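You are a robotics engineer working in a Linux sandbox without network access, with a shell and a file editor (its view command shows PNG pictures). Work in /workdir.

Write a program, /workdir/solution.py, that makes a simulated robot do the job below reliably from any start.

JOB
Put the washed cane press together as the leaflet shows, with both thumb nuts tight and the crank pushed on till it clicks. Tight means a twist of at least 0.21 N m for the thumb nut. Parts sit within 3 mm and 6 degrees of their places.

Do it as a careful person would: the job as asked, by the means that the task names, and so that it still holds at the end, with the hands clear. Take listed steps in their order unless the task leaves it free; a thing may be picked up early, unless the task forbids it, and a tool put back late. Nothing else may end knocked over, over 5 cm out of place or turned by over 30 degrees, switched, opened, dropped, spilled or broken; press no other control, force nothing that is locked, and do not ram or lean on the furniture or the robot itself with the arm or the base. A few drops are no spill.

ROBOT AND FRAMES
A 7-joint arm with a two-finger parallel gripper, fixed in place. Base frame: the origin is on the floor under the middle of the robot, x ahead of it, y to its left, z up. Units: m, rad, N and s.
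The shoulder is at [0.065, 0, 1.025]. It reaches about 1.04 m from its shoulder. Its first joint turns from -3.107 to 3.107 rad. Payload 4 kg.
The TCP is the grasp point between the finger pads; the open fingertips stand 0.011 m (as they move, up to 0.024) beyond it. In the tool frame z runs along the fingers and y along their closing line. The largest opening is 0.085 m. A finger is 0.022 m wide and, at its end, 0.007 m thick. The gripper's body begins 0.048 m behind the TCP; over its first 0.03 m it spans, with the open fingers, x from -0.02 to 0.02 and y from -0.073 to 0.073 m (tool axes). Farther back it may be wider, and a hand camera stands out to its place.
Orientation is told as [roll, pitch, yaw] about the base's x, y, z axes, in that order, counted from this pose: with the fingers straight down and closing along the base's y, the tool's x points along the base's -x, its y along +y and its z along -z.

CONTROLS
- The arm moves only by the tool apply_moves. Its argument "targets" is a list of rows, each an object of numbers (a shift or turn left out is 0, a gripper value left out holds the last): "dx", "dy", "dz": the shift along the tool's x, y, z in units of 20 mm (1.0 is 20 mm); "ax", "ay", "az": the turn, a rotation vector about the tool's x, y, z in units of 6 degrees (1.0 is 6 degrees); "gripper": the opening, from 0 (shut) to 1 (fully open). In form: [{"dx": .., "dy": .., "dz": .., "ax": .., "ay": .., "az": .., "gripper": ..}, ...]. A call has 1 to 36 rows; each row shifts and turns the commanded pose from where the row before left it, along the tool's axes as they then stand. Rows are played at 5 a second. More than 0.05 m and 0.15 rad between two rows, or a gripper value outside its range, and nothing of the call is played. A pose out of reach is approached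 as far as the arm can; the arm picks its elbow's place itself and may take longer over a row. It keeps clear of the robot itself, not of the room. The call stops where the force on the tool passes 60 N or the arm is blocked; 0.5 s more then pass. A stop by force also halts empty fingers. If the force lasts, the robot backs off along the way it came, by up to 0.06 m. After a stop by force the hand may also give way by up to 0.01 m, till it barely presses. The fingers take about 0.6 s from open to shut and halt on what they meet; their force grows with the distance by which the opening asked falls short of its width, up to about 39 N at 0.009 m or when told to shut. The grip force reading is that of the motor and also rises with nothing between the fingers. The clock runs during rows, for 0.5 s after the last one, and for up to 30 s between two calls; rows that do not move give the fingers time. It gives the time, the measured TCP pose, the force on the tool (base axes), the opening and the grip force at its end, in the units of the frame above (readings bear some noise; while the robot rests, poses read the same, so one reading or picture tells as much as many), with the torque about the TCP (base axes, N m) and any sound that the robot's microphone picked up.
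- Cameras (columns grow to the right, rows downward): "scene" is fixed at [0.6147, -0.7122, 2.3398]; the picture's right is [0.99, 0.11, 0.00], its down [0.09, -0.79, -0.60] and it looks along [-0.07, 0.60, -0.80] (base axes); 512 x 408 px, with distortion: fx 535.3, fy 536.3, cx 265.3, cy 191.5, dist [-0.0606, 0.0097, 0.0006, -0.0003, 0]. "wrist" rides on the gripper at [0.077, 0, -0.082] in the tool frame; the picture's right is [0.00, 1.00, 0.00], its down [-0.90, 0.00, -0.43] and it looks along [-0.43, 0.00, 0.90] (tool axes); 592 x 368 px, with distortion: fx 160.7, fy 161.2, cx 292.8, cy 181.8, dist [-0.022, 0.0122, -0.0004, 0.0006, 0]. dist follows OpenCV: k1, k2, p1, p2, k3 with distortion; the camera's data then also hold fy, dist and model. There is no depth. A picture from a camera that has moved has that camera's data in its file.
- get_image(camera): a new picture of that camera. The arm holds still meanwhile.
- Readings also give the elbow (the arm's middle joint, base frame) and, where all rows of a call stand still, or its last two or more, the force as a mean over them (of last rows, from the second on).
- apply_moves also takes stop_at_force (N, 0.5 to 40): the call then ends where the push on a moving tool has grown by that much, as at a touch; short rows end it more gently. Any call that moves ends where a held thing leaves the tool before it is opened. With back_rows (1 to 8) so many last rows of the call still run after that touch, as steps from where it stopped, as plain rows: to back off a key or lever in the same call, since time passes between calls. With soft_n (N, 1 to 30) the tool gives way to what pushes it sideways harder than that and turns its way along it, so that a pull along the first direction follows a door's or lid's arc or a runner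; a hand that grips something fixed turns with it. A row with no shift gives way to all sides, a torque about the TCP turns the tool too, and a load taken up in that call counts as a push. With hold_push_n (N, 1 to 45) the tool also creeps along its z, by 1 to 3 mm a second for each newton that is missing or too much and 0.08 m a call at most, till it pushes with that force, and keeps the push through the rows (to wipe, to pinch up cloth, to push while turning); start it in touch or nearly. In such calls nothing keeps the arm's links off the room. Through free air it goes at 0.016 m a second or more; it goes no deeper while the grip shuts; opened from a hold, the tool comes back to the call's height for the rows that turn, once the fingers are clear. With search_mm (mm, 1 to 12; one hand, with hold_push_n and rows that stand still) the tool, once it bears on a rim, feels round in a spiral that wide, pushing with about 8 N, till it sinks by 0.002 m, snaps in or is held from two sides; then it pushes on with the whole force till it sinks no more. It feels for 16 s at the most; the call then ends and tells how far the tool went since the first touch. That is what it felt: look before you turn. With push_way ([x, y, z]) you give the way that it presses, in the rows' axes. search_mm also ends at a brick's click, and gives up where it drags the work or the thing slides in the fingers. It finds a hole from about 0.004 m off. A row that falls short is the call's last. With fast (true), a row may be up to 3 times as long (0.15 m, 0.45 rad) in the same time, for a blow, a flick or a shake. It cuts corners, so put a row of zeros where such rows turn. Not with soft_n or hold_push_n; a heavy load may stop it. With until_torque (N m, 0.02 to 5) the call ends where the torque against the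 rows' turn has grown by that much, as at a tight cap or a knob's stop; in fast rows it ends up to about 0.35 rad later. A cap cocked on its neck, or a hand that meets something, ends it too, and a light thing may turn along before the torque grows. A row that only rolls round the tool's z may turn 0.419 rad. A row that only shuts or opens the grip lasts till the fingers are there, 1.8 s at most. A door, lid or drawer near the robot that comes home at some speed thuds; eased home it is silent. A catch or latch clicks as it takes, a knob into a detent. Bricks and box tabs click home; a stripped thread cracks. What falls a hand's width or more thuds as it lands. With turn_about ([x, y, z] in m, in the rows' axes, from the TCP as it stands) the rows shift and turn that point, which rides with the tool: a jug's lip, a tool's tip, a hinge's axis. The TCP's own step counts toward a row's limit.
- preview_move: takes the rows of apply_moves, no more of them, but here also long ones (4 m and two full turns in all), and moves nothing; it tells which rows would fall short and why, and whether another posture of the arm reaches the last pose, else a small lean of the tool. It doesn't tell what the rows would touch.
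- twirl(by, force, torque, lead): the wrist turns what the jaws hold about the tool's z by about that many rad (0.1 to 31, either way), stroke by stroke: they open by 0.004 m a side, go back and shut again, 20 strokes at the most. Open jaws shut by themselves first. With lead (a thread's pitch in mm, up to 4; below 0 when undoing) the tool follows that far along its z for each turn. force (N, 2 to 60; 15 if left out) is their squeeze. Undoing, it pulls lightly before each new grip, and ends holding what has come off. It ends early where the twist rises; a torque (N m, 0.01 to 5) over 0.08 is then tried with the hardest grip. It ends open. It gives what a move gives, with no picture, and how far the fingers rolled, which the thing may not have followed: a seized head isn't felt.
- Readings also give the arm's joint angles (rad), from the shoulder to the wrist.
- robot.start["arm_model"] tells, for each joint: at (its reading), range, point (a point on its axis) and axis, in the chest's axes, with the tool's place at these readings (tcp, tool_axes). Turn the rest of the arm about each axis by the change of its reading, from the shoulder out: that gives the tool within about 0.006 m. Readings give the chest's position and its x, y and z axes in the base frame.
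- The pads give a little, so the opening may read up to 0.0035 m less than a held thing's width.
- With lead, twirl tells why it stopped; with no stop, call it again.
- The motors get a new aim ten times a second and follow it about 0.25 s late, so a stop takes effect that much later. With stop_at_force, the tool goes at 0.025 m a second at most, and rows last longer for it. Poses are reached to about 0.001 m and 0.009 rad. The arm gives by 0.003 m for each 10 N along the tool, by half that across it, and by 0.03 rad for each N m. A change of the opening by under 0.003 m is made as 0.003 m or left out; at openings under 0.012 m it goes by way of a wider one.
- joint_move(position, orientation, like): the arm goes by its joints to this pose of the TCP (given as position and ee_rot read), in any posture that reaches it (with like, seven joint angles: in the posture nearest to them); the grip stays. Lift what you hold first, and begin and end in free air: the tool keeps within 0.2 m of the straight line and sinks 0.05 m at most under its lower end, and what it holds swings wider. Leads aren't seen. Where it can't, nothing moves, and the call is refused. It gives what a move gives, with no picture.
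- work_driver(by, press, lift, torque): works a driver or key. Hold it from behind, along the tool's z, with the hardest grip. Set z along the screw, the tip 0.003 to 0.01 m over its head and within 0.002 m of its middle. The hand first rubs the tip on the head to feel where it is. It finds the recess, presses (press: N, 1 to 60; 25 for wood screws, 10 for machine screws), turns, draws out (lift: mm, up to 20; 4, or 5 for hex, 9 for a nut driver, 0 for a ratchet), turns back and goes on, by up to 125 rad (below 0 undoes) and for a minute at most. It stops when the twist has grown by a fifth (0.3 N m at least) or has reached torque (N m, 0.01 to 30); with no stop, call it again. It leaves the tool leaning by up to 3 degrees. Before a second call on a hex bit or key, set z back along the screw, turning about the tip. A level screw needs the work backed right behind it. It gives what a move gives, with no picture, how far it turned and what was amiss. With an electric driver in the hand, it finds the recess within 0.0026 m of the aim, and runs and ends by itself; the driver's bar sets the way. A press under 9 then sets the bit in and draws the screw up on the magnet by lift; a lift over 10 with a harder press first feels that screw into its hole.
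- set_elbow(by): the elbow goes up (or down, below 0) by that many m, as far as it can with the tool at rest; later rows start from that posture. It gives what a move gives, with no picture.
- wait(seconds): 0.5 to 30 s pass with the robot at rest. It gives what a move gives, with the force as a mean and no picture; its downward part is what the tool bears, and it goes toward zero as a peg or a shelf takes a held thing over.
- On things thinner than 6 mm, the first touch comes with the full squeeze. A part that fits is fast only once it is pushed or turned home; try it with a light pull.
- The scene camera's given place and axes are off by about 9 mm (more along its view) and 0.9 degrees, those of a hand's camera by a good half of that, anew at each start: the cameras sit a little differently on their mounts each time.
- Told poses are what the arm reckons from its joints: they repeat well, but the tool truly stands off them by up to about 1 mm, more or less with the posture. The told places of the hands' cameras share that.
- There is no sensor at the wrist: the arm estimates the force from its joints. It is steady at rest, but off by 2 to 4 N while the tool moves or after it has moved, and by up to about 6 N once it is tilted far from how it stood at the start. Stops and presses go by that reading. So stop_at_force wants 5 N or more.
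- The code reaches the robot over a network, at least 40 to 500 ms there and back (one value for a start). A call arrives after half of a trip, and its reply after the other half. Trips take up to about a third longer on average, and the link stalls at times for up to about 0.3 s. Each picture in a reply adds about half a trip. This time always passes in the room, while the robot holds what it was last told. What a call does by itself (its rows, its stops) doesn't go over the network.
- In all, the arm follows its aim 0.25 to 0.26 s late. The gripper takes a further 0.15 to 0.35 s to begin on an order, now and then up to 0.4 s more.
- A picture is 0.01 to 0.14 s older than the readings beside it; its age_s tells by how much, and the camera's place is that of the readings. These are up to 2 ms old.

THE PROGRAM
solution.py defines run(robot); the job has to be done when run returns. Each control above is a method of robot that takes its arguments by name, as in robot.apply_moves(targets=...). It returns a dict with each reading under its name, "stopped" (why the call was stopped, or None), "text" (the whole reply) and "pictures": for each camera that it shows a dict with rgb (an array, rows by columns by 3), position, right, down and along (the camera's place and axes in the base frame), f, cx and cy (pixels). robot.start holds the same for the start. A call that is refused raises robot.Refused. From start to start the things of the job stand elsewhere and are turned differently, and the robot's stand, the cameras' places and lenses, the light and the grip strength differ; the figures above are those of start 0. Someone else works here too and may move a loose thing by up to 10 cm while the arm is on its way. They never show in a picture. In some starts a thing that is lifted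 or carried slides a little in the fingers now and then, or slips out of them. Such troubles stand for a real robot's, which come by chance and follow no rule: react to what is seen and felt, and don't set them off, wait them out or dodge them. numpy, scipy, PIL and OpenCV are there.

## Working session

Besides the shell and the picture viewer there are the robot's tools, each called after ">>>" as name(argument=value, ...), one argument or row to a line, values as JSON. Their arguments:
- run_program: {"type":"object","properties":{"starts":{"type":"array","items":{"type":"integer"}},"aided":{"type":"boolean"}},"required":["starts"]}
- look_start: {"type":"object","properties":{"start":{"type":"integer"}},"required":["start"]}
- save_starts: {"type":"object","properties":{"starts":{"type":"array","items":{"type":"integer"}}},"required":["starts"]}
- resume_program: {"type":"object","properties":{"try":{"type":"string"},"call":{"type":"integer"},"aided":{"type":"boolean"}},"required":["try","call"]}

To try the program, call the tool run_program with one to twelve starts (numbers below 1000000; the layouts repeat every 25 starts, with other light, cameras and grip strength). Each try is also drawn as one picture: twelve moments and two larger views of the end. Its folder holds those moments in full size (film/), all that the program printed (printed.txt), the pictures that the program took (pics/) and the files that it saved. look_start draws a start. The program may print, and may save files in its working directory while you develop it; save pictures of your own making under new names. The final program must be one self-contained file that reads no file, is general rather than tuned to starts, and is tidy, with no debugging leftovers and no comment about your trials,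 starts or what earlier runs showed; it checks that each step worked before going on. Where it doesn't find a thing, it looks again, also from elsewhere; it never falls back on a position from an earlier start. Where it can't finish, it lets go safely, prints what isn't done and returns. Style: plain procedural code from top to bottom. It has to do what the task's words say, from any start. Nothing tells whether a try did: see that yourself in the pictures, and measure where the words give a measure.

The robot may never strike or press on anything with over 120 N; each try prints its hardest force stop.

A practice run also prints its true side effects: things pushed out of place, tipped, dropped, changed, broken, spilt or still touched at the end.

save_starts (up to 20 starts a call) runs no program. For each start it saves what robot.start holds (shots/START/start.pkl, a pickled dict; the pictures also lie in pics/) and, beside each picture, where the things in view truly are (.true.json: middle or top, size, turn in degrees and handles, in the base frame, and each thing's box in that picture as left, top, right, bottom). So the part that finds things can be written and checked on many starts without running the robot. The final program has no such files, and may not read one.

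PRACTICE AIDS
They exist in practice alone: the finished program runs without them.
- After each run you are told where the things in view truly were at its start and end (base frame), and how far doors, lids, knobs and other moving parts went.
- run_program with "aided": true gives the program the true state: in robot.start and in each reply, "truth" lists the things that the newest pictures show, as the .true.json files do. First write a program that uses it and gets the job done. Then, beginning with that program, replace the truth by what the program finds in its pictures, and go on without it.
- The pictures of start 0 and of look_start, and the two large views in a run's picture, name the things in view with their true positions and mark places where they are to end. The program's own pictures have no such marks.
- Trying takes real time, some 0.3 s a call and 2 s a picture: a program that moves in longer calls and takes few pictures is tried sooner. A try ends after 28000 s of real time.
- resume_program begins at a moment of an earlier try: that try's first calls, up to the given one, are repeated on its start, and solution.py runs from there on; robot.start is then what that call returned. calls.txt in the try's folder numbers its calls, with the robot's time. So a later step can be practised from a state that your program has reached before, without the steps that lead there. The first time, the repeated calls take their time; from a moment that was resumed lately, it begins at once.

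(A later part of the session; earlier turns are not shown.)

View /workdir/v/g1.png

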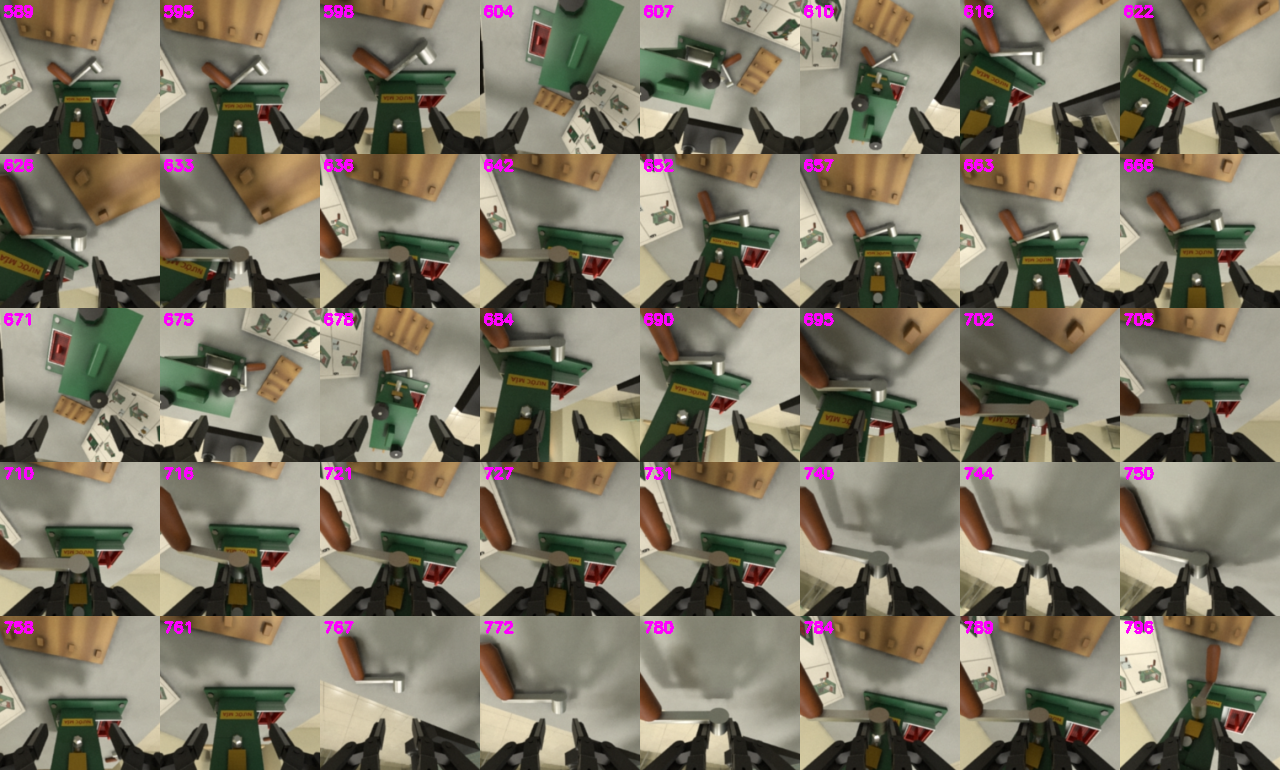

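```bash
cd /workdir && cmp solution.py final_v12.py && grep -n "^def " src/h_job.py && sed -n '/^def see_shaft/,$p' src/h_job.py
```

```text
9:def seats_at(x, y, z, turns, entry, out=Z):
14:def seats_of(kind, number):
37:def see_shaft():
52:def tighten(nut):
79:def push_on(goal):
96:def beside_shaft(x, z, lean=0.3):
101:def see_crank(crank):
113:def push_home(standoff):
124:def set_straight(crank, beyond):
137:def fit_crank(crank):
164:def look_round(thing):
169:def make_room(thing):
179:def fetch(thing, seats):
189:def was_last_near(thing, point, distance):
195:def is_there_already(thing, seat):
205:def fit_part(thing, number):
220:def set_down():
231:def recover():
249:def do_step(kind, number):
279:def run(robot):
def see_shaft():
    """How the hexagon on the drive roller's end is turned, from a corner that points to the back."""
    model = make_model([hexagon([(76, 7.6), (91, 7.6), (95, 4.95)], 0)], 1)
    travel(beside_shaft(125, 125))
    set_fingers(FULL_OPEN)
    views = [look()]
    go(beside_shaft(115, 115, 0.55))
    views.append(look())
    rolls = np.radians(np.arange(-30, 30, 2))
    fits = [refine(views, model, W.frame @ pose(DRIVE_AXIS * MM * Z, roll * X), [0.001, 0.0007, 0.0005, 0, 0, 0],
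                   reaches=(2, 1.5, 1.5), axes=W.frame[:3, :3]) for roll in rolls]
    support = np.array([edge_support(views, model, T)[0] for T in fits])
    return np.angle(np.exp(6j * rolls) @ (support - support.min()) ** 4) / 6


def tighten(nut):
    """Runs a nut that sits on its stud down to the yoke and tightens it; tells whether the torque was reached.
    The wrist is wound back before each stroke, so that it stays well inside its range."""
    foot, lowest = nut.pose[:3, 3].copy(), W.table + YOKE_TOP * MM

    def over(roll, lift=0.0):
        return upright(foot + (tip_of(0.032) + 0.002 + lift) * Z, bearing(foot) + roll)

    go(backed_off(W.tool, 0.035), 0.01)
    travel(over(0, 0.03))
    set_fingers(NUT_CLEAR)
    go(over(STROKE / 2, 0.03))
    settle(over(STROKE / 2, 0.03))
    if not play(line(W.tool, over(STROKE / 2), 0.003), stop_at_force=10):
        raise Setback("the fingers met something over the nut")
    for _ in range(22):
        reply = note(W.robot.twirl(by=STROKE, force=15, torque=NUT_TORQUE, lead=NUT_PITCH))
        foot[2] = max(foot[2] - NUT_PITCH * MM * reply["fingers rolled"] / (2 * PI), lowest)
        set_fingers(NUT_CLEAR)
        if reply["stopped"]:
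            break
        move(line(W.tool, over(0), 0.01) + line(over(0), over(STROKE / 2), 0.01))
    nut.pose = pose(foot, nut.pose[:3, :3])
    go(backed_off(W.tool, 0.035), 0.01)
    return "torque asked" in str(reply["stopped"])


def push_on(goal):
    """Slides the crank's hub onto the shaft and pushes till it clicks."""
    bring(goal)
    W.clicked = False
    for _ in range(3):
        target = aim(goal, goal.entry)
        press(-goal.out, 8, search_mm=4)
        if W.clicked or short_of(target, goal.out) < 0.011:
            for force in (14, 20, 26):
                if not W.clicked:
                    press(-goal.out, force, 5)
            press(-goal.out, 1, 5)
            return
        go(pose((goal.entry - short_of(target, goal.out)) * goal.out) @ W.tool, 0.005)
    raise Setback("the crank doesn't go onto the shaft")


def beside_shaft(x, z, lean=0.3):
    """A tool pose on the crank side (mm in the frame), leaning clear of the press, with the camera outside."""
    return W.frame @ pose([x * MM, 0, z * MM], lean * Y) @ upright([0, 0, 0], 0)


def see_crank(crank):
    """How far the crank's hub stands off its place on the shaft, and by what angle the crank is off hanging
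    straight down; None if it isn't on the shaft."""
    view, model, blockers = look(), MODELS["crank"], solid_things(crank)
    hanging = W.frame @ pose([HUB_HOME * MM, 0, DRIVE_AXIS * MM], -PI / 2 * X)
    starts = [hanging @ spin(a * X) for a in np.radians(np.arange(-180, 180, 3))]
    T = best_fit([view], model, starts, np.outer(np.arange(-0.002, 0.016, 0.001), hanging[:3, 0]),
                 [0.003, 0.0005, 0.0005, 0.05, 0.005, 0.005], blockers, axes=W.frame[:3, :3], about=hanging[:3, 3])
    crank.pose, crank.lost_at = T if is_shown(view, "crank", T, blockers) else None, hanging[:3, 3]
    return None if crank.pose is None else ((inv(hanging) @ T)[0, 3], turn_of(inv(hanging) @ T)[0])


def push_home(standoff):
    """Pushes the hub on with the shut fingertips."""
    set_fingers(0)
    start = beside_shaft(HUB_HOME + 28 + 20 + standoff / MM, DRIVE_AXIS + 12)
    go(start, 0.01)
    for force in (12, 22, 32, 42):
        if force == 12 or not W.clicked:
            press(-W.frame[:3, 0], force, 10)
    go(start, 0.01)


def set_straight(crank, beyond):
    """Brings the handle to the lowest point, or this far beyond, between the fingers without squeezing it."""
    down = pose(beyond * W.frame[:3, 1]) @ beside_shaft(HUB_HOME + 76, DRIVE_AXIS - 82 + 12)
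    room = clearance(hand_model(FULL_OPEN), way_up(down, W.table + 0.2), solid_things(crank))
    if posture(down) is not None and room > 0.003:
        set_fingers(FULL_OPEN)
        go(pose(0.06 * Z) @ down)
        if play(line(W.tool, down, 0.01), stop_at_force=10):
            set_fingers(0.027)
            set_fingers(0.05)
        go(pose(0.06 * Z) @ down)


def fit_crank(crank):
    """Puts the crank on, unless it already hangs there; tells whether it has clicked home."""
    outside = beside_shaft(HUB_HOME + 65, DRIVE_AXIS + 45)
    seen = None
    if was_last_near(crank, outside[:3, 3], 0.08):
        travel(outside)
        seen = see_crank(crank)
    if seen is None:
        push_on(fetch(crank, seats_of("crank", 0)))
        let_go()
        go(W.tool @ pose(-0.04 * Z), 0.01)
        seen = see_crank(crank)
    if seen is not None and (seen[0] > 0.0025 or not W.clicked):
        travel(outside)
        push_home(seen[0])
        go(outside)
        set_fingers(0.05)
        seen = see_crank(crank)
    for beyond in (0.001, 0.0035, 0.001):
        if seen is not None and abs(seen[1]) > 0.045:
            travel(outside)
            set_straight(crank, -np.sign(seen[1]) * beyond)
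            go(outside)
            seen = see_crank(crank)
    return seen is not None and seen[0] < (0.003 if W.clicked else 0.0015)


def look_round(thing):
    """Looks afresh at a thing that can't be found or got at, and at all that lies near it and may have been knocked."""
    look_again([thing] + neighbours(thing, 0.1))


def make_room(thing):
    """Lays the nearest other part aside, if there is one in the fingers' way."""
    def distance(other):
        return gap(MODELS[other.kind], other.pose, MODELS[thing.kind], thing.pose)

    others = [other for other in neighbours(thing, 0.15) if other.kind in PINCHES and distance(other) < 0.03]
    if others:
        park(take(min(others, key=distance), []))


def fetch(thing, seats):
    """Takes the part in a grip that can bring it to a seat, putting it down for a new grip where need be."""
    for _ in range(4):
        goal = take(thing, seats)
        if goal.seat:
            return goal
        park(goal)
    raise Setback(f"there is no good grip on the {thing.kind}")


def was_last_near(thing, point, distance):
    """Whether the part was last seen, or was lost, over this point and off the table."""
    last = last_place(thing)
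    return last is not None and norm((last - point)[:2]) < distance and last[2] > W.table + 0.022


def is_there_already(thing, seat):
    """Whether a part that was left or lost over its place is in it after all; a nut may be at any height on its stud."""
    middle = carry(seat.pose, MODELS[thing.kind].middle)
    if not was_last_near(thing, middle, 0.02):
        return False
    views = views_round(middle)
    sinks = (0, 0.0035, 0.007) if thing.kind == "nut" else (0,)
    return any(shows_seated(views, thing, pose(-sink * Z) @ seat.pose) for sink in sinks)


def fit_part(thing, number):
    """Brings one part into its place; tells whether it sits there."""
    if thing.kind == "crank":
        return fit_crank(thing)
    seats = seats_of(thing.kind, number)
    target = seats[0].pose
    if not is_there_already(thing, seats[0]):
        target = put(fetch(thing, seats))
        let_go()
    if thing.kind == "nut":
        return tighten(thing) and is_seated(thing, pose((YOKE_TOP - NUT_START) * MM * Z) @ target)
    go(backed_off(W.tool, 0.035), 0.01)
    return is_seated(thing, target)


def set_down():
    """Puts the held part on a free stretch of the table, flat or else as it hangs; failing that, back where it lay."""
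    grip = present_grip()
    for turns in (None, [(W.tool @ W.in_hand)[:3, :3]]):
        for spot in sorted(parking_places(W.held, turns), key=lambda spot: strain(spot.pose @ grip.pose))[:12]:
            if strain(spot.pose @ grip.pose) < np.inf and way_gap(spot, grip, W.held.kind, solid_things()) > -0.002:
                park(spot)
                return
    park(place(W.held.pose))


def recover():
    """After a setback: leaves the hand empty, open and above everything."""
    knocks = W.knocks
    for _ in range(3):
        try:
            if W.held:
                set_down()
            elif W.grip and W.opening < W.grip.opening - 0.003:
                set_fingers(W.grip.opening)
            if W.tool[2, 3] < W.table + 0.29:
                move(free_way_up(backed_off(W.tool, 0.02), W.table + 0.3))
            return
        except (Setback, W.robot.Refused) as trouble:
            print("Setback:", trouble)
            if W.knocks > knocks:
                return


def do_step(kind, number):
    """One step of the leaflet, tried afresh after a setback; tells whether it is done."""
    things = sorted((thing for thing in all_of(kind) if not thing.fixed), key=lambda thing: thing.pose is None)
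    thing, remedy, blocks, searches = things[0], None, 0, 0
    for _ in range(12):
        try:
            if remedy and last_place(thing) is not None:
                remedy(thing)
            remedy = None
            if fit_part(thing, number):
                thing.fixed = True
                return True
            print(f"Setback: the {kind} doesn't sit in its place")
        except (Setback, W.robot.Refused) as trouble:
            print("Setback:", trouble)
            recover()
            blocks += isinstance(trouble, NoWay)
            searches += isinstance(trouble, Unseen)
            remedy = look_round if isinstance(trouble, (NoWay, Miss, Unseen)) else None
            if isinstance(trouble, NoWay) and blocks % 2 == 0 and thing.pose is not None:
                remedy = make_room
        if W.knocks > 1 or W.held or searches > 2:
            break
    return False


STEPS = (("pan", 0), ("strainer", 0), ("drive roller", 0), ("block", 0), ("block", 1), ("pressure roller", 0),
         ("yoke", 0), ("nut", 0), ("nut", 1), ("crank", 0))


def run(robot):
    W.robot, W.mount, W.grey, W.table = robot, CAMERA_MOUNT, None, USUAL_TABLE
    W.held, W.grip, W.clicked, W.knocks = None, None, False, 0
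    W.things = [SimpleNamespace(kind=kind, fixed=kind not in LOOSE_KINDS, pose=None, lost_at=None, askew=False,
                                confirmed=False, views=[], mistaken=[], misses=[])
                for kind in ("frame", "leaflet") + LOOSE_KINDS]
    note(robot.start)
    left = list(STEPS)
    try:
        survey()
        while left and do_step(*left[0]):
            left.pop(0)
    except (Setback, robot.Refused) as trouble:
        print("Setback:", trouble)
    recover()
    print("Not done: " + ", ".join(kind for kind, _ in left) if left else "The press is put together.")
```

```bash
cd /workdir && ls runs/062_start273 | head -30; cat runs/062_start273/printed.txt; wc -l runs/062_start273/calls.txt; sed -n '1,5p' runs/062_start273/calls.txt
```

```text
calls.txt
film
film.png
pics
printed.txt
solution.py
Setback: the crank doesn't sit in its place
Setback: the crank doesn't sit in its place
Setback: the crank doesn't go onto the shaft
The press is put together.
744 runs/062_start273/calls.txt
1 8.0 s joint_move
2 9.1 s wait
3 9.1 s get_image
4 15.9 s joint_move
5 16.9 s wait
```

```bash
cd /workdir && cat dbg.py | head -120; cat ex19.py; sed -n '/^def aim/,/^def put/p' src/g_work.py
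```

```text
import pickle,copy,base64
np.set_printoptions(suppress=True)
LOG=[];OUT=[]
NAME={'yoke':'top yoke','strainer':'pulp strainer','crank':'press crank','pan':'juice pan','block':'bearing block','nut':'thumb nut','cradle':'roller cradle'}
def say(*a): OUT.append(' '.join(map(str,a)))
_print=print
def print(*a): say('!!',*a);_print(*a)
class Spy:
    def __init__(s,r): s.r=r;s.start=r.start;s.Refused=r.Refused;s.n=0;s.truth=None;s.loud=False
    def __getattr__(s,name):
        def call(**k):
            s.n+=1
            try: r=getattr(s.r,name)(**k)
            except s.Refused as e:
                s.n-=1;say('!! refused',name,e,np.round(W.reply['joint angles'],2),np.round(k.get('like',0),2));raise
            if name=='get_image':
                s.pic=r['pictures'][k['camera']];s.truth=r.get('truth')
            if r['stopped'] or name in('twirl',) or 'heard' in r or 'hold_push_n' in k or s.loud:
                say('  #%d'%s.n,name,{a:b for a,b in k.items() if a not in('targets','like','push_way','position','orientation')},(r['stopped'] or '')[:70],r['force'],{a:b for a,b in r.items() if a not in s.start and a not in('truth','mean force') and not a.startswith(('joints allow','stopped in'))})
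            return r
        return call
def wrap(name):
    def deco(f):
        old=globals()[name];globals()[name]=lambda *a,**k:f(old,*a,**k)
    return deco
@wrap('look')
def _(old):
    v=old();v.k=len(LOG)
    LOG.append(dict(n=W.robot.n,pic=W.robot.pic,tool=W.tool,opening=W.opening,truth=W.robot.truth,fits=[],mount=W.mount,grey=W.grey,frame=getattr(W,'frame',None),
        things=[(t.kind,t.pose) for t in W.things if t is not W.held],held=(W.held.kind,W.in_hand) if W.held else None))
    return v
def f6(T): return str((T[:3,3]*1e3).round(1).tolist())+str(np.degrees(turn_of(T)).round(1).tolist())
def err(kind,T):
    ts=[t for t in W.robot.truth or [] if t['name']==NAME.get(kind,kind)]
    if not ts or T is None: return '-'
    c=carry(T,MODELS[kind].middle);t=min(ts,key=lambda t:norm(t['centre']-c))
    return 'err%s tilt %s'%(((c-t['centre'])@W.frame[:3,:3]*1e3).round(1).tolist(),t['tilt'])
@wrap('see_held')
def _(old,view,*a):
    before=W.in_hand;g=W.gripped;r=old(view,*a);LOG[view.k]['fits'].append((W.held.kind,view.tool@W.in_hand));m=MODELS[W.held.kind].middle
    say('  held[%d] #%d %.2f %s'%(view.k,W.robot.n,r,'moved' if g is W.gripped else 'WIDE'),((carry(W.in_hand,m)-carry(before,m))*1e3).round(1).tolist(),np.degrees(turn_of(W.in_hand@inv(before))).round(1).tolist(),'open %.1f'%(W.opening*1e3),err(W.held.kind,view.tool@W.in_hand));return r
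@wrap('see_seat')
def _(old,view,seat):
    r=old(view,seat);LOG[view.k]['fits'].append(('seat',r))
    if apart(r,seat.pose)[0]>.0015: say('  seat[%d]'%view.k,f6(inv(seat.pose)@r))
    return r
@wrap('find_plan')
def _(old,thing,goals):
    r=old(thing,goals)
    say('  plan',thing.kind,None if r is None else ((r[0].point*1e3).round().tolist(),'w %.0f/%.0f'%(r[0].width*1e3,r[0].opening*1e3),r[0].closing.round(1).tolist(),'lean %.0f/%.0f'%(np.degrees(lean_of(thing.pose@r[0].pose)),np.degrees(lean_of(r[1].pose@r[0].pose))),r[1].seat,f6(inv(W.frame)@r[1].pose)));return r
@wrap('see_shaft')
def _(old):
    r=old();say('  shaft roll %.1f'%np.degrees(r));return r
@wrap('search')
def _(old,views,things,strayed,near=None):
    old(views,things,strayed,near)
    for t in things: t.score=.3 if t.pose is None else likeness(best_views(views,t.kind,t.pose,solid_things(t),4),t.kind,t.pose,solid_things(t))
    if strayed: say('  found at',[None if t.pose is None else ((carry(inv(W.frame),middle_of(t))*1e3).round().tolist(),round(np.degrees(np.arccos(np.clip(t.pose[2,2],-1,1))))) for t in things])
    say('  search',[getattr(v,'k',None) for v in views],near is not None,[(t.kind[:6]+'*'*int(t.askew),float(round(t.score,2))) for t in things])
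@wrap('close_in')
def _(old,thing,grip):
    k=len(LOG);r=old(thing,grip);say('  close_in[%d..%d]'%(k,len(LOG)-1),r,err(thing.kind,thing.pose));return r
@wrap('has_moved')
def _(old,view,thing):
    r=old(view,thing)
    if r: say('  moved[%d]'%view.k,thing.kind,err(thing.kind,thing.pose))
    return r
@wrap('bring')
def _(old,goal):
    n,t=W.robot.n,W.reply['t'];T=within_reach(pose((goal.entry+.015)*goal.out)@goal.pose@inv(W.in_hand));kind=W.held.kind;thing=W.held
    try: old(goal)
    except Setback:
        say('!! lost at',None if thing.lost_at is None else (carry(inv(W.frame),thing.lost_at)*1e3).round());raise
    q=posture(W.tool);d=apart(W.tool,T)
    say('  bring #%d..%d %.1fs off %.1f mm %.1f deg dq %.2f'%(n,W.robot.n,W.reply['t']-t,d[0]*1e3,np.degrees(d[1]),9 if q is None else np.abs(q-W.reply['joint angles']).max()))
@wrap('put')
def _(old,goal):
    r=old(goal);say('  put',f6(inv(r)@W.tool@W.in_hand));return r
@wrap('shows_seated')
def _(old,views,thing,target):
    r=old(views,thing,target)
    if thing.pose is None: say('  seated[%d]'%views[-1].k,r,'0.0 none');return r
    for v in views: LOG[v.k]['fits'].append((thing.kind,thing.pose))
    say('  seated[%d]'%views[-1].k,r,'%.2f'%edge_support(views,MODELS[thing.kind],thing.pose,solid_things(thing))[0],f6(inv(target)@thing.pose),err(thing.kind,thing.pose));return r
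@wrap('see_crank')
def _(old,thing):
    r=old(thing)
    if r is None: say('  crank[%d] none'%(len(LOG)-1));return r
    LOG[-1]['fits'].append((thing.kind,thing.pose));say('  crank[%d] %.1f mm %.1f deg'%(len(LOG)-1,r[0]*1e3,np.degrees(r[1])),err(thing.kind,thing.pose));return r
@wrap('do_step')
def _(old,kind,number):
    state(kind);return old(kind,number)
def state(tag):
    d={k:v for k,v in vars(W).items() if k not in('robot','reply')}
    d['things']=[altered(t,views=[]) for t in W.things];d['held']=None
    pickle.dump(d,open(f'state_{W.robot.n}.pkl','wb'));say('==',tag,W.robot.n,'t',W.reply['t'])
def tell(name):
    for t in W.robot.truth or []:
        if name in t['name']: say('  TRUTH',t['name'],(carry(inv(W.frame),t['centre'])*1e3).round(1),round(t['yaw']-np.degrees(turn_of(W.frame)[2])),t['tilt'],t['foot_top_z'])
def restore(robot,n):
    vars(W).update(pickle.loads(base64.b64decode(STATE)));W.robot=Spy(robot);W.robot.n=n;note(robot.start)
    W.knocks=0;W.front=getattr(W,'front',-.288);W.grey=getattr(W,'grey',None)
    for t in W.things: t.lost_at=getattr(t,'lost_at',None);t.askew=getattr(t,'askew',False);t.confirmed=False;t.mistaken=[];t.misses=[];t.views=[]
def dump(): pickle.dump(LOG,open('log.pkl','wb'));open('log.txt','w').write('\n'.join(OUT)+'\n')
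@wrap('run')
def _(old,robot):
    try:
        old(Spy(robot));state('end')
    finally: dump()
def run(robot):
    try:
        restore(robot,0)
        b=[t for t in all_of('block') if not t.fixed][0]
        far=W.frame[1,3]<0
        b.pose=None;b.lost_at=np.array([.581,.125,.755] if far else [.63,.174,.751])
        if not far: all_of('pressure roller')[0].pose=None
        print(do_step('block',1))
    finally: dump()
def aim(goal, distance):
    """Holds the part this far short of its place, by fresh pictures; returns the place as these have it."""
    for _ in range(2):
        view = look()
        if see_held(view, distance >= goal.entry) < 0.2 and goal.seat:
            raise Setback(f"the {W.held.kind} has turned in the fingers")
        if goal.seat and way_gap(goal, present_grip(), W.held.kind, solid_things()) < -0.002:
            raise Setback(f"the {W.held.kind} has slid too far in the fingers")
        target = see_seat(view, goal) if goal.seat else goal.pose
        settle(pose(distance * goal.out) @ target @ inv(W.in_hand))
    return target


def short_of(target, out):
    """How far the held part still is from the target, along the way out."""
    middle = MODELS[W.held.kind].middle
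    return (carry(W.tool @ W.in_hand, middle) - carry(target, middle)) @ out


def advance(target, out):
    """Moves the held part straight in till it touches something."""
    left = short_of(target, out)
    home = pose(-left * out) @ W.tool
    legs = line(W.tool, pose(0.005 * out) @ home, 0.04) if left > 0.006 else []
    if all(play(line(W.tool, leg, 0.004), stop_at_force=9) for leg in legs):
        play(line(W.tool, pose(-0.008 * out) @ home, 0.001), stop_at_force=6)


def misfit(kind, T, target):
    """How far the part's middle is from its place, and by what angle it is turned from it."""
    middle = MODELS[kind].middle
    return norm(carry(T, middle) - carry(target, middle)), apart(T, target)[1]


def put(goal):
```

```bash
cd /workdir && cat src/g_work.py
```

```text
# ---------------------------------------------------------------- getting to know the table

USUAL_TABLE = 0.74
LEFTMOST = 1.55     # the farthest that the arm swings left to look round; beyond is the robot's mast
CAMERA_MOUNT = pose([0.0769, 0, -0.0815], [-0.3488, -0.349, 1.5428])
LOOSE_KINDS = ("yoke", "strainer", "crank", "pan", "pressure roller", "drive roller", "block", "block", "nut", "nut",
               "cradle", "yoke rest")


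def lookout(angle, reach=0.6, height=0.3):
    return within_reach(upright([*(SHOULDER + reach * heading(angle))[:2], W.table + height], angle))


def frame_in(view):
    """The frame's pose from one picture, and how well its outline is supported there."""
    green = sum(cv2.blur(sample(colour_map(view, "green"), pixels(view, np.dstack(
        [GRID, np.full(GRID.shape[:2], W.table + h)]))), (31, 31)) for h in (0.01, 0.06, 0.11, 0.16))
    green *= (norm(GRID - SHOULDER[:2], axis=2) < 0.8) & (GRID[..., 0] > 0.1)
    spot = GRID[np.unravel_index(green.argmax(), green.shape)]
    starts = [pose([*spot, W.table], a * Z) for a in np.radians(np.arange(0, 360, 8))]
    T = best_fit([view], MODELS["frame"], starts, shift_grid(0.1, 0.004), [0.01, 0.01, 0.01, 0, 0, 0.05])
    return T, edge_support([view], MODELS["frame"], T)[0]


def fit_frame(views, hand, pads, mount, rough):
    """The camera's mount and the frame's pose that suit the pictures best, and the share of the outline they explain."""
    frame = MODELS["frame"]
    for view in views:
        view.camera = view.tool @ mount
    starts = [nudged(rough, [0, 0, z, 0, 0, a], rough[:3, 3]) for z in (-0.01, 0, 0.01) for a in (-0.04, 0, 0.04)]
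    first = best_fit(views, frame, starts, shift_grid(0.02, 0.002), [0.01] * 3 + [0, 0, 0.05])

    def poses_at(x):
        return mount @ pose(x[:3], x[3:6]), nudged(first, x[6:], first[:3, 3])

    def sights_at(x):
        camera, T = poses_at(x)
        return [(view, view.tool @ camera, frame, T, ()) for view in views] + [(hand, camera, pads, np.eye(4), ())]

    slack = [0.004] * 3 + [0.015] * 3 + [0.01] * 3 + [0.001, 0.001, 0.03]
    camera, T = poses_at(fit_edges(sights_at, slack, (4, 3, 3, 2, 2, 1.5, 1.5, 1.5)))
    return camera, T, edge_support(views, frame, T)[0]


def calibrate(views):
    """Finds how the hand camera sits on its mount, and the frame's pose, from pictures that differ by a roll.
    The frame looks much the same from both ends, so both are tried."""
    pads, brightest = pad_model(), np.max([view.balanced for view in views], 0)
    hand = altered(views[0], contrast=brightest * 150 @ OPPONENT.T, camera=W.mount, hand=[], field=None)
    starts = [pose(z * Z) for z in np.arange(-0.011, 0.012, 0.002)]
    mount = inv(best_fit([hand], pads, starts, shift_grid(0.011, 0.001), [0.003] * 3 + [0] * 3)) @ W.mount
    fits = [fit_frame(views, hand, pads, mount, W.frame @ spin(end * Z)) for end in (0, PI)]
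    W.mount, W.frame, support = max(fits, key=lambda fit: fit[2])
    W.table, W.things[0].pose, hand.camera = W.frame[2, 3], W.frame, W.mount
    for view in views:
        view.camera = view.tool @ W.mount
    return min(support, edge_support([hand], pads, np.eye(4))[0])


def learn_grey(views):
    """Takes the table's colour from a ring round the frame."""
    square = shift_grid(0.18, 0.01)
    ring = carry(W.frame, square[norm(square, axis=1) > 0.16])
    W.grey = np.median(np.vstack([sample(view.rgb, pixels(view, ring)[None])[0][in_sight(view, ring, solid_things())]
                                  for view in views]), 0)
    for view in views:
        balance(view)


def find_frame(hint):
    """Finds the frame with the hand camera, trying the hinted direction first; returns the pictures taken over it."""
    for angle in (bearing(hint[:3, 3]), 0.5, -0.2, 1.1, -0.8):
        travel(lookout(angle, 0.5, 0.33))
        W.frame, support = frame_in(look())
        if support < 0.25:
            continue
        above = within_reach(upright(carry(W.frame, [0, -0.02, 0.3]), bearing(W.frame[:3, 3])))
        views = []
        for roll in (-1.35, -2.7, 0, 1.35, 2.7):
            swing_to(above @ spin(roll * Z))
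            views.append(look())
        if calibrate(views) > 0.45:
            learn_grey(views)
            return views
        W.mount, W.table, W.things[0].pose = CAMERA_MOUNT, USUAL_TABLE, None
    raise Setback("the press frame isn't to be seen")


def find_leaflet(scene, hint, views):
    """The leaflet's stand, which the hand has to keep clear of; hint is the frame as the scene picture has it."""
    model = MODELS["leaflet"]
    starts = [hint @ pose(0.3 * Y, a * Z) for a in np.radians(np.arange(-36, 37, 3))]
    T = best_fit([scene], model, starts, shift_grid(0.48, 0.008), [0.01, 0.01, 0.002, 0, 0, 0.05], keep=4)
    T = W.frame @ inv(hint) @ T
    views = best_views(views, "leaflet", T, [], 4)
    starts = [T @ spin(a * Z) for a in (-0.04, -0.02, 0, 0.02, 0.04)]
    T = best_fit(views, model, starts, shift_grid(0.04, 0.003), [0.01, 0.01, 0, 0, 0, 0.05])
    return T if edge_support(views, model, T)[0] > 0.35 else None


def find_front_edge(views):
    """Where the table ends in front of the press, along the frame's y."""
    xs, ys = np.arange(-0.4, 0.4, 0.01), np.arange(-0.5, -0.14, 0.004)
    points = carry(W.frame, [(x, y, 0) for y in ys for x in xs])
    steps = 0
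    for view in views:
        shown = in_sight(view, points, solid_things()).reshape(len(ys), -1)
        colours = sample(view.balanced, pixels(view, points).reshape(len(ys), -1, 2))
        steps += (np.minimum(norm(colours[2:] - colours[:-2], axis=2), 0.15) * (shown[2:] & shown[:-2])).sum(1)
    return ys[1 + steps.argmax()]


def views_from(poses):
    """Pictures from those of the poses that the hand can get to."""
    views = []
    for T in poses:
        try:
            travel(T)
        except NoWay:
            continue
        views.append(look())
    if not views:
        raise NoWay("there is no free way to a place to look from")
    return views


def sweep(offsets, reach=0.6):
    angles = np.unique(np.minimum(bearing(W.frame[:3, 3]) + np.array(offsets), LEFTMOST))
    return views_from(lookout(angle, reach) for angle in angles)


def survey():
    scene = make_view(W.robot.start["pictures"]["scene"])
    hint, _ = frame_in(scene)
    views = find_frame(hint)
    all_of("leaflet")[0].pose = find_leaflet(scene, hint, views)
    views += sweep((-0.7, -0.35, 0.3, 0.6, 0.95))
    W.front = find_front_edge(views)
    search(views, loose_things(), False)
    look_for([thing for thing in loose_things() if thing.kind in PINCHES and thing.pose is None])
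    cradle, rollers = all_of("cradle")[0], all_of("drive roller") + all_of("pressure roller")
    if cradle.pose is None and all(roller.pose is not None for roller in rollers):      # it lies hidden under them
        cradle.pose = pose([*(rollers[0].pose + rollers[1].pose)[:2, 3] / 2, W.table], rollers[0].pose[:3, :3])
    W.known_table = np.vstack([carry(T, model.corners)[:, :2] for model, T in solid_things(*all_of("leaflet"))])


def views_round(point):
    """Pictures of a place from above, with the camera on three sides."""
    above = lookout(min(bearing(point), LEFTMOST), np.clip(norm(point[:2] - SHOULDER[:2]), 0.36, 0.8), 0.27)
    return views_from(above @ spin(side * Z) for side in (-1.6, 0, 1.6))


def look_for(things, near=None):
    """Looks for things that aren't where they were: first round the place where they were, then all over.
    What has only been seen from afar is then looked at from above."""
    if near is not None:
        search(views_round(near), things, True, near)
    for reach in (0.6, 0.42):
        missing = [thing for thing in things if thing.pose is None]
        if missing:
            search(sweep((-1.1, -0.7, -0.35, 0, 0.35, 0.7, 1.1), reach), missing, True)
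    for thing in things:
        if thing.pose is not None and (near is None or norm((middle_of(thing) - near)[:2]) > 0.11):
            search(views_round(middle_of(thing)), [thing], True, middle_of(thing))


def has_moved(view, thing):
    """Whether a picture that shows the thing's place plainly has no such thing there."""
    blockers = solid_things(thing)
    if in_sight(view, carry(thing.pose, MODELS[thing.kind].points[::5]), blockers).mean() < 0.6:
        return False
    T = fit_near([view], thing.kind, thing.pose, blockers, thing.askew, 0.004, 0)
    return not is_shown(view, thing.kind, T, blockers)


def look_again(things):
    """Looks for these things afresh, from elsewhere, and marks those that are where they were thought to be."""
    things = sorted(things, key=lambda thing: LOOSE_KINDS.index(thing.kind))
    for thing in things:
        thing.lost_at = last_place(thing)
    look_for(things, np.mean([thing.lost_at for thing in things], 0))
    for thing in things:
        thing.confirmed = thing.pose is not None and norm(middle_of(thing) - thing.lost_at) < 0.004


def neighbours(thing, distance):
    """The other loose things that reach to within this distance of a thing's middle."""
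    return [other for other in loose_things() if other is not thing and other.pose is not None
            and norm((middle_of(other) - last_place(thing))[:2]) < distance + MODELS[other.kind].radius]


# ---------------------------------------------------------------- handling

def see_held(view, in_the_open=True):
    """Measures how the held part sits between the pads, where it may have slid or swung; tells how clearly it shows."""
    kind, blockers = W.held.kind, solid_things()
    model, gripped, closing = MODELS[kind], view.tool @ W.gripped, view.tool[:3, 1]
    across = np.cross(closing, -Z) / norm(np.cross(closing, -Z))
    axes = np.column_stack([across, closing, np.cross(across, closing)])
    pads = carry(view.tool, (tip_of(W.opening) - 0.01) * Z)
    start, sinks = (gripped, np.arange(0, 0.009, 0.0005)) if in_the_open else (view.tool @ W.in_hand, [0])
    T = best_fit([view], model, [start], np.outer(sinks, axes[:, 2]), [0.0003, 0.0005, 0.001, 0.005, 0.02, 0.01],
                 blockers, axes=axes, about=pads)
    support, length = edge_support([view], model, T, blockers)
    if support < 0.52 and in_the_open:
        rolls = np.arange(-12, 13) * 0.07 if kind == "crank" else [0]
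        starts = [nudged(gripped @ spin(roll * X), np.r_[0, 0, 0, swing * closing], pads)
                  for swing in np.arange(-12, 13) * 0.06 for roll in rolls]
        shifts = shift_grid(0.009, 0.0015, across, axes[:, 2]) + 0.004 * axes[:, 2]
        slid = best_fit([view], model, starts, shifts, [0.002, 0.0005, 0.002, 0.05 if kind == "crank" else 0.01, 0.05, 0.02],
                        blockers, keep=5, axes=axes, about=pads)
        share, extent = edge_support([view], model, slid, blockers)
        if share > max(support + 0.1, 0.42) and share * extent > 1.15 * support * length:
            T, support, length, W.gripped = slid, share, extent, inv(view.tool) @ slid
    if support > 0.3 and length > 50:
        W.in_hand = inv(view.tool) @ T
    return support


def present_grip():
    return altered(W.grip, pose=inv(W.in_hand))


def see_seat(view, seat):
    """The seat's pose by what the held part goes into, as this picture has it; that cancels the arm's small errors."""
    base = all_of("pan" if W.held.kind == "strainer" else "frame")[0]
    blockers = solid_things(base) + [(MODELS[W.held.kind], view.tool @ W.in_hand)]
    seen = refine([view], MODELS[base.kind], base.pose, [0.001, 0.001, 0.0005, 0, 0, 0.002], blockers, (2, 1.5, 1.5))
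    return seen @ inv(base.pose) @ seat.pose


def close_in(thing, grip):
    """Brings the open hand just over the thing and measures it; tells whether all round it is as planned.
    Earlier pictures of the thing as it lies count too, since height, tilt and ends show best from several sides."""
    planned, views = thing.pose, []
    travel(backed_off(thing.pose @ grip.pose, 0.1))
    set_fingers(grip.opening)
    for distance in (0.04, 0.035):
        views.append(look())
        blockers, gone = solid_things(thing), []
        T = fit_near(thing.views + views, thing.kind, thing.pose, blockers, thing.askew, 0.008, 0.05)
        if is_shown(views[-1], thing.kind, T, blockers):
            thing.pose = T
        elif not thing.confirmed:
            gone.append(thing)
        if len(views) == 1:
            gone += [other for other in neighbours(thing, 0.16) if not other.confirmed and has_moved(views[0], other)]
        if gone:
            look_again(gone)
            return False
        distance_off, angle_off = apart(planned, thing.pose)
        if distance_off > 0.006 or angle_off > 0.15:
            thing.views = thing.views + views
            return False
        settle(backed_off(thing.pose @ grip.pose, distance))
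    return True


def take(thing, seats):
    """Picks the thing up; returns the place that this grip can bring it to."""
    for other in W.things:
        other.confirmed = False
    for _ in range(5):
        if thing.pose is None:
            look_for([thing], thing.lost_at)
        if thing.pose is None:
            raise Unseen(f"the {thing.kind} isn't to be seen")
        plan = find_plan(thing, seats)
        if plan is None:
            raise NoWay(f"there is no grip on the {thing.kind} as it lies")
        grip, goal = plan
        if close_in(thing, grip):
            break
    else:
        raise Miss(f"the {thing.kind} isn't seen clearly")
    thing.misses.append(grip)       # until this pinch has held, others go before it
    if not play(line(W.tool, thing.pose @ grip.pose, 0.005), stop_at_force=10):
        raise Miss(f"the fingers met something over the {thing.kind}")
    set_fingers(0)
    if thing.confirmed and W.opening < 0.25 * grip.width:
        thing.mistaken.append(middle_of(thing))
        thing.pose = None
    if abs(W.opening - grip.width) > min(0.003, 0.5 * grip.width):
        raise Miss(f"the fingers did not close on the {thing.kind} as meant")
    W.held, W.grip, W.in_hand, thing.misses, thing.views = thing, grip, inv(W.tool) @ thing.pose, [], []
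    W.in_hand[1, 3] -= carry(W.in_hand, grip.point)[1]
    W.gripped = W.in_hand
    go(within_reach(pose(0.04 * Z) @ W.tool), 0.01)
    see_held(look())
    return goal


def aim(goal, distance):
    """Holds the part this far short of its place, by fresh pictures; returns the place as these have it."""
    for _ in range(2):
        view = look()
        if see_held(view, distance >= goal.entry) < 0.2 and goal.seat:
            raise Setback(f"the {W.held.kind} has turned in the fingers")
        if goal.seat and way_gap(goal, present_grip(), W.held.kind, solid_things()) < -0.002:
            raise Setback(f"the {W.held.kind} has slid too far in the fingers")
        target = see_seat(view, goal) if goal.seat else goal.pose
        settle(pose(distance * goal.out) @ target @ inv(W.in_hand))
    return target


def short_of(target, out):
    """How far the held part still is from the target, along the way out."""
    middle = MODELS[W.held.kind].middle
    return (carry(W.tool @ W.in_hand, middle) - carry(target, middle)) @ out


def advance(target, out):
    """Moves the held part straight in till it touches something."""
    left = short_of(target, out)
    home = pose(-left * out) @ W.tool
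    legs = line(W.tool, pose(0.005 * out) @ home, 0.04) if left > 0.006 else []
    if all(play(line(W.tool, leg, 0.004), stop_at_force=9) for leg in legs):
        play(line(W.tool, pose(-0.008 * out) @ home, 0.001), stop_at_force=6)


def misfit(kind, T, target):
    """How far the part's middle is from its place, and by what angle it is turned from it."""
    middle = MODELS[kind].middle
    return norm(carry(T, middle) - carry(target, middle)), apart(T, target)[1]


def put(goal):
    """Sets the held part into its place, feeling for the way in where it catches; returns the place as seen."""
    bring(goal)
    height = goal.entry + 0.005
    leeway = 0.005 if goal.seat and W.held.kind != "pan" else 0.002      # the ribs that the pan may land on are low
    for _ in range(4):
        target = aim(goal, height)
        if height > 0.1 and play(line(W.tool, pose((0.008 - height) * goal.out) @ W.tool, 0.004), stop_at_force=9):
            target = aim(goal, 0.008)       # on so long a way in, the part strays a little
        advance(target, goal.out)
        if short_of(target, goal.out) > leeway:
            if goal.seat:
                press(-goal.out, 8, search_mm=4)
            advance(target, goal.out)
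        see_held(look(), False)
        distance, angle = misfit(W.held.kind, W.tool @ W.in_hand, target)
        if short_of(target, goal.out) < leeway and distance < 0.007 and angle < 0.12 or not goal.seat:
            return target
        go(pose((height - short_of(target, goal.out)) * goal.out) @ W.tool, 0.005)
    raise Setback(f"the {W.held.kind} doesn't go into its place")


def let_go():
    W.held.pose, W.held = W.tool @ W.in_hand, None
    set_fingers(W.grip.opening)


def park(goal):
    """Lays the held part on the table and backs off."""
    thing = W.held
    put(goal)
    let_go()
    thing.pose, thing.askew = goal.pose, False
    go(backed_off(W.tool, 0.035), 0.01)


def shows_seated(views, thing, target):
    """Whether the pictures show the part in its place rather than somewhere near it; also notes where it is."""
    model, blockers = MODELS[thing.kind], solid_things(thing)
    home = refine(views, model, target, [0.0008] * 3 + [0.012] * 3, blockers)
    shifts = np.vstack([shift_grid(0.008, 0.002) + h * Z for h in np.arange(0, 0.013, 0.002)])
    starts = [target] if thing.pose is None else [target, thing.pose]
    near = best_fit(views, model, starts, shifts, [0.003] * 3 + [0.05] * 3, blockers)
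    at_home, nearby = (edge_support(views, model, T, blockers)[0] for T in (home, near))
    thing.pose = None if max(at_home, nearby) < 0.36 else near if nearby > at_home + 0.12 else home
    thing.lost_at, thing.askew, thing.views = carry(target, model.middle), True, views
    return thing.pose is not None and all(np.less(misfit(thing.kind, thing.pose, target), (0.0028, 0.09)))


def is_seated(thing, target):
    """Checks from just above that the part is in its place, and in doubt from other sides too."""
    views = [look()]
    return shows_seated(views, thing, target) or shows_seated(views + views_round(target[:3, 3]), thing, target)
```

```bash
cd /workdir && python build.py dbg.py && sed -n '1,36p' src/h_job.py && sed -n '/^def press/,/^def [a-z_]*(/p;/^def bring/,/^def [a-z_]*(/p;/^def note/,/^def [a-z_]*(/p' src/d_arm.py src/f_plan.py && grep -n -i "crank" src/a_shapes.py src/f_plan.py src/d_arm.py src/e_find.py
```

```text
# ---------------------------------------------------------------- the leaflet's steps

DRIVE_AXIS, YOKE_TOP, NUT_START, SHAFT_END, HUB_HOME = 115, 206, 213, 95, 76.5
NUT_TORQUE, NUT_PITCH, NUT_CLEAR, STROKE = 0.32, 1.25, 0.042, 3.0


def seats_at(x, y, z, turns, entry, out=Z):
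    """The seats at a place in the frame (mm) for these turns of the part."""
    return [place(W.frame @ pose(np.array([x, y, z]) * MM, turn), entry * MM, W.frame[:3, :3] @ out, True) for turn in turns]


def seats_of(kind, number):
    either_way = (LEVEL, PI * Z)
    rolls = (0, 0.2, -0.2, 0.35, -0.35)
    if kind == "pan":
        return seats_at(0, -30, 12, [LEVEL], 190)
    if kind == "strainer":
        pan = carry(inv(W.frame) @ all_of("pan")[0].pose, [0, -0.0562, 0]) / MM
        return seats_at(pan[0], pan[1], 16, either_way, 30)
    if kind == "drive roller":
        return seats_at(0, 0, DRIVE_AXIS, [roll * X for roll in rolls], 92)
    if kind == "block":
        x = 55 * (1 - 2 * number)
        return seats_at(x, 0, 123, either_way, 76) + seats_at(x, 0, 160, (PI * X, PI * Y), 76)
    if kind == "pressure roller":
        return seats_at(0, 0, 168, [(spin(end) @ spin(roll * X))[:3, :3] for end in either_way for roll in rolls], 39)
    if kind == "yoke":
        return seats_at(0, 0, 198.5, either_way, 26)
    if kind == "nut":
        return seats_at(*STUDS[number], NUT_START, [k * PI / 6 * Z for k in range(12)], STUD_TOP - NUT_START)
    roll = see_shaft()
    return seats_at(HUB_HOME, 0, DRIVE_AXIS, [(roll + k * PI / 3) * X for k in range(6)], SHAFT_END - HUB_HOME + 3, X)


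def note(reply):
    W.reply = reply
    W.tool = pose(reply["position"], Rotation.from_euler("xyz", reply["ee_rot"]).as_matrix() @ DOWN)
    W.opening = reply["opening"]
    W.knocks += "passed its limit" in str(reply["stopped"])
    W.clicked |= any(sound in str(reply.get("heard")) for sound in ("click", "snap"))
    if W.held and (W.opening < 0.5 * W.grip.width or "left the tool" in str(reply["stopped"])):
        thing, W.held = W.held, None
        thing.pose, thing.lost_at = None, carry(W.tool @ W.in_hand, MODELS[thing.kind].middle)
        raise Setback(f"the {thing.kind} left the fingers")
    return reply


def between(A, B, share):
def press(way, force, rows=3, **options):
    """Pushes along a direction (base axes) with a steady force."""
    return note(W.robot.apply_moves(targets=[{"dz": 0.0}] * rows, hold_push_n=force,
                                    push_way=(way @ W.tool[:3, :3]).tolist(), **options))


def look():
def bring(goal):
    """Brings the held part to just short of its place, low over the table so that it can't fall far."""
    T = within_reach(pose((goal.entry + 0.015) * goal.out) @ goal.pose @ inv(W.in_hand))
    routes = [stops_round_press(T, like) for like in (W.tool, T)] + ([] if goal.seat else [[]])
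    ways = list(filter(None, (low_way([W.tool, *stops, T]) for stops in routes)))
    if ways:
        move(min(ways, key=lambda way: sum((step[2, 3] - W.table) ** 3 for step in way)))
    else:
        travel(T)
src/a_shapes.py:5:Poses are 4 x 4 matrices in m. The press frame's axes: x to the crank side, y to the back, z up from the table.
src/a_shapes.py:178:    "crank": make_model([lathe(0, [(0, 13), (28, 13)], sides=24), box(20.4, 26.8, 0, 90, -7, 7),
src/f_plan.py:48:    "crank": from_both_ends([pinch((x, 0, 0), Y, 26, 10.5, 14, 0.04 * (7 - x)) for x in (7, 5, 3, 1)]
src/f_plan.py:183:    if thing.kind == "crank" and seats:       # it can only be pushed on straight when held by the hub
src/e_find.py:20:    "crank": looks("brown", [2], (PI * X,)),
```

>>> run_program(
  starts=[273],
)

```text
start 273: the program ran to its end; ended at 1359 s after 630 calls; force stops 0; side effects: none; picture: runs/063_start273/film.png
truly, at the start (base frame, m): juice pan middle [0.327, 0.36, 0.756], turned 107.0 degrees; pulp strainer middle [0.515, 0.326, 0.766], turned 165.0 degrees; drive roller middle [0.479, -0.041, 0.773], turned 47.0 degrees; bearing block middle [0.394, 0.015, 0.758], turned -28.0 degrees; bearing block middle [0.662, 0.239, 0.758], turned 1.0 degrees; pressure roller middle [0.574, -0.045, 0.773], turned -2.0 degrees; top yoke middle [0.355, 0.609, 0.767], turned -25.0 degrees; thumb nut middle [0.269, 0.144, 0.749], turned -136.0 degrees; thumb nut middle [0.494, 0.405, 0.749], turned -160.0 degrees; press crank middle [0.312, -0.081, 0.753], turned -14.0 degrees
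truly, at the end (base frame, m): juice pan middle [0.469, 0.201, 0.768], turned -90.0 degrees; pulp strainer middle [0.412, 0.2, 0.782], turned -90.0 degrees; drive roller middle [0.499, 0.187, 0.855], turned -180.0 degrees; bearing block middle [0.5, 0.256, 0.881], turned -90.0 degrees; bearing block middle [0.5, 0.145, 0.881], turned -90.0 degrees; pressure roller middle [0.5, 0.201, 0.908], turned 0.0 degrees; top yoke middle [0.5, 0.2, 0.945], turned -90.0 degrees; thumb nut middle [0.472, 0.255, 0.955], turned 175.0 degrees; thumb nut middle [0.528, 0.145, 0.955], turned 164.0 degrees; press crank middle [0.499, 0.075, 0.814], turned 179.0 degrees; roller cradle middle [0.526, -0.036, 0.749], turned -101.0 degrees; leaflet middle [0.742, -0.055, 0.873], turned -91.0 degrees
Setback: the yoke left the fingers
Setback: the crank has slid too far in the fingers
The press is put together.
```

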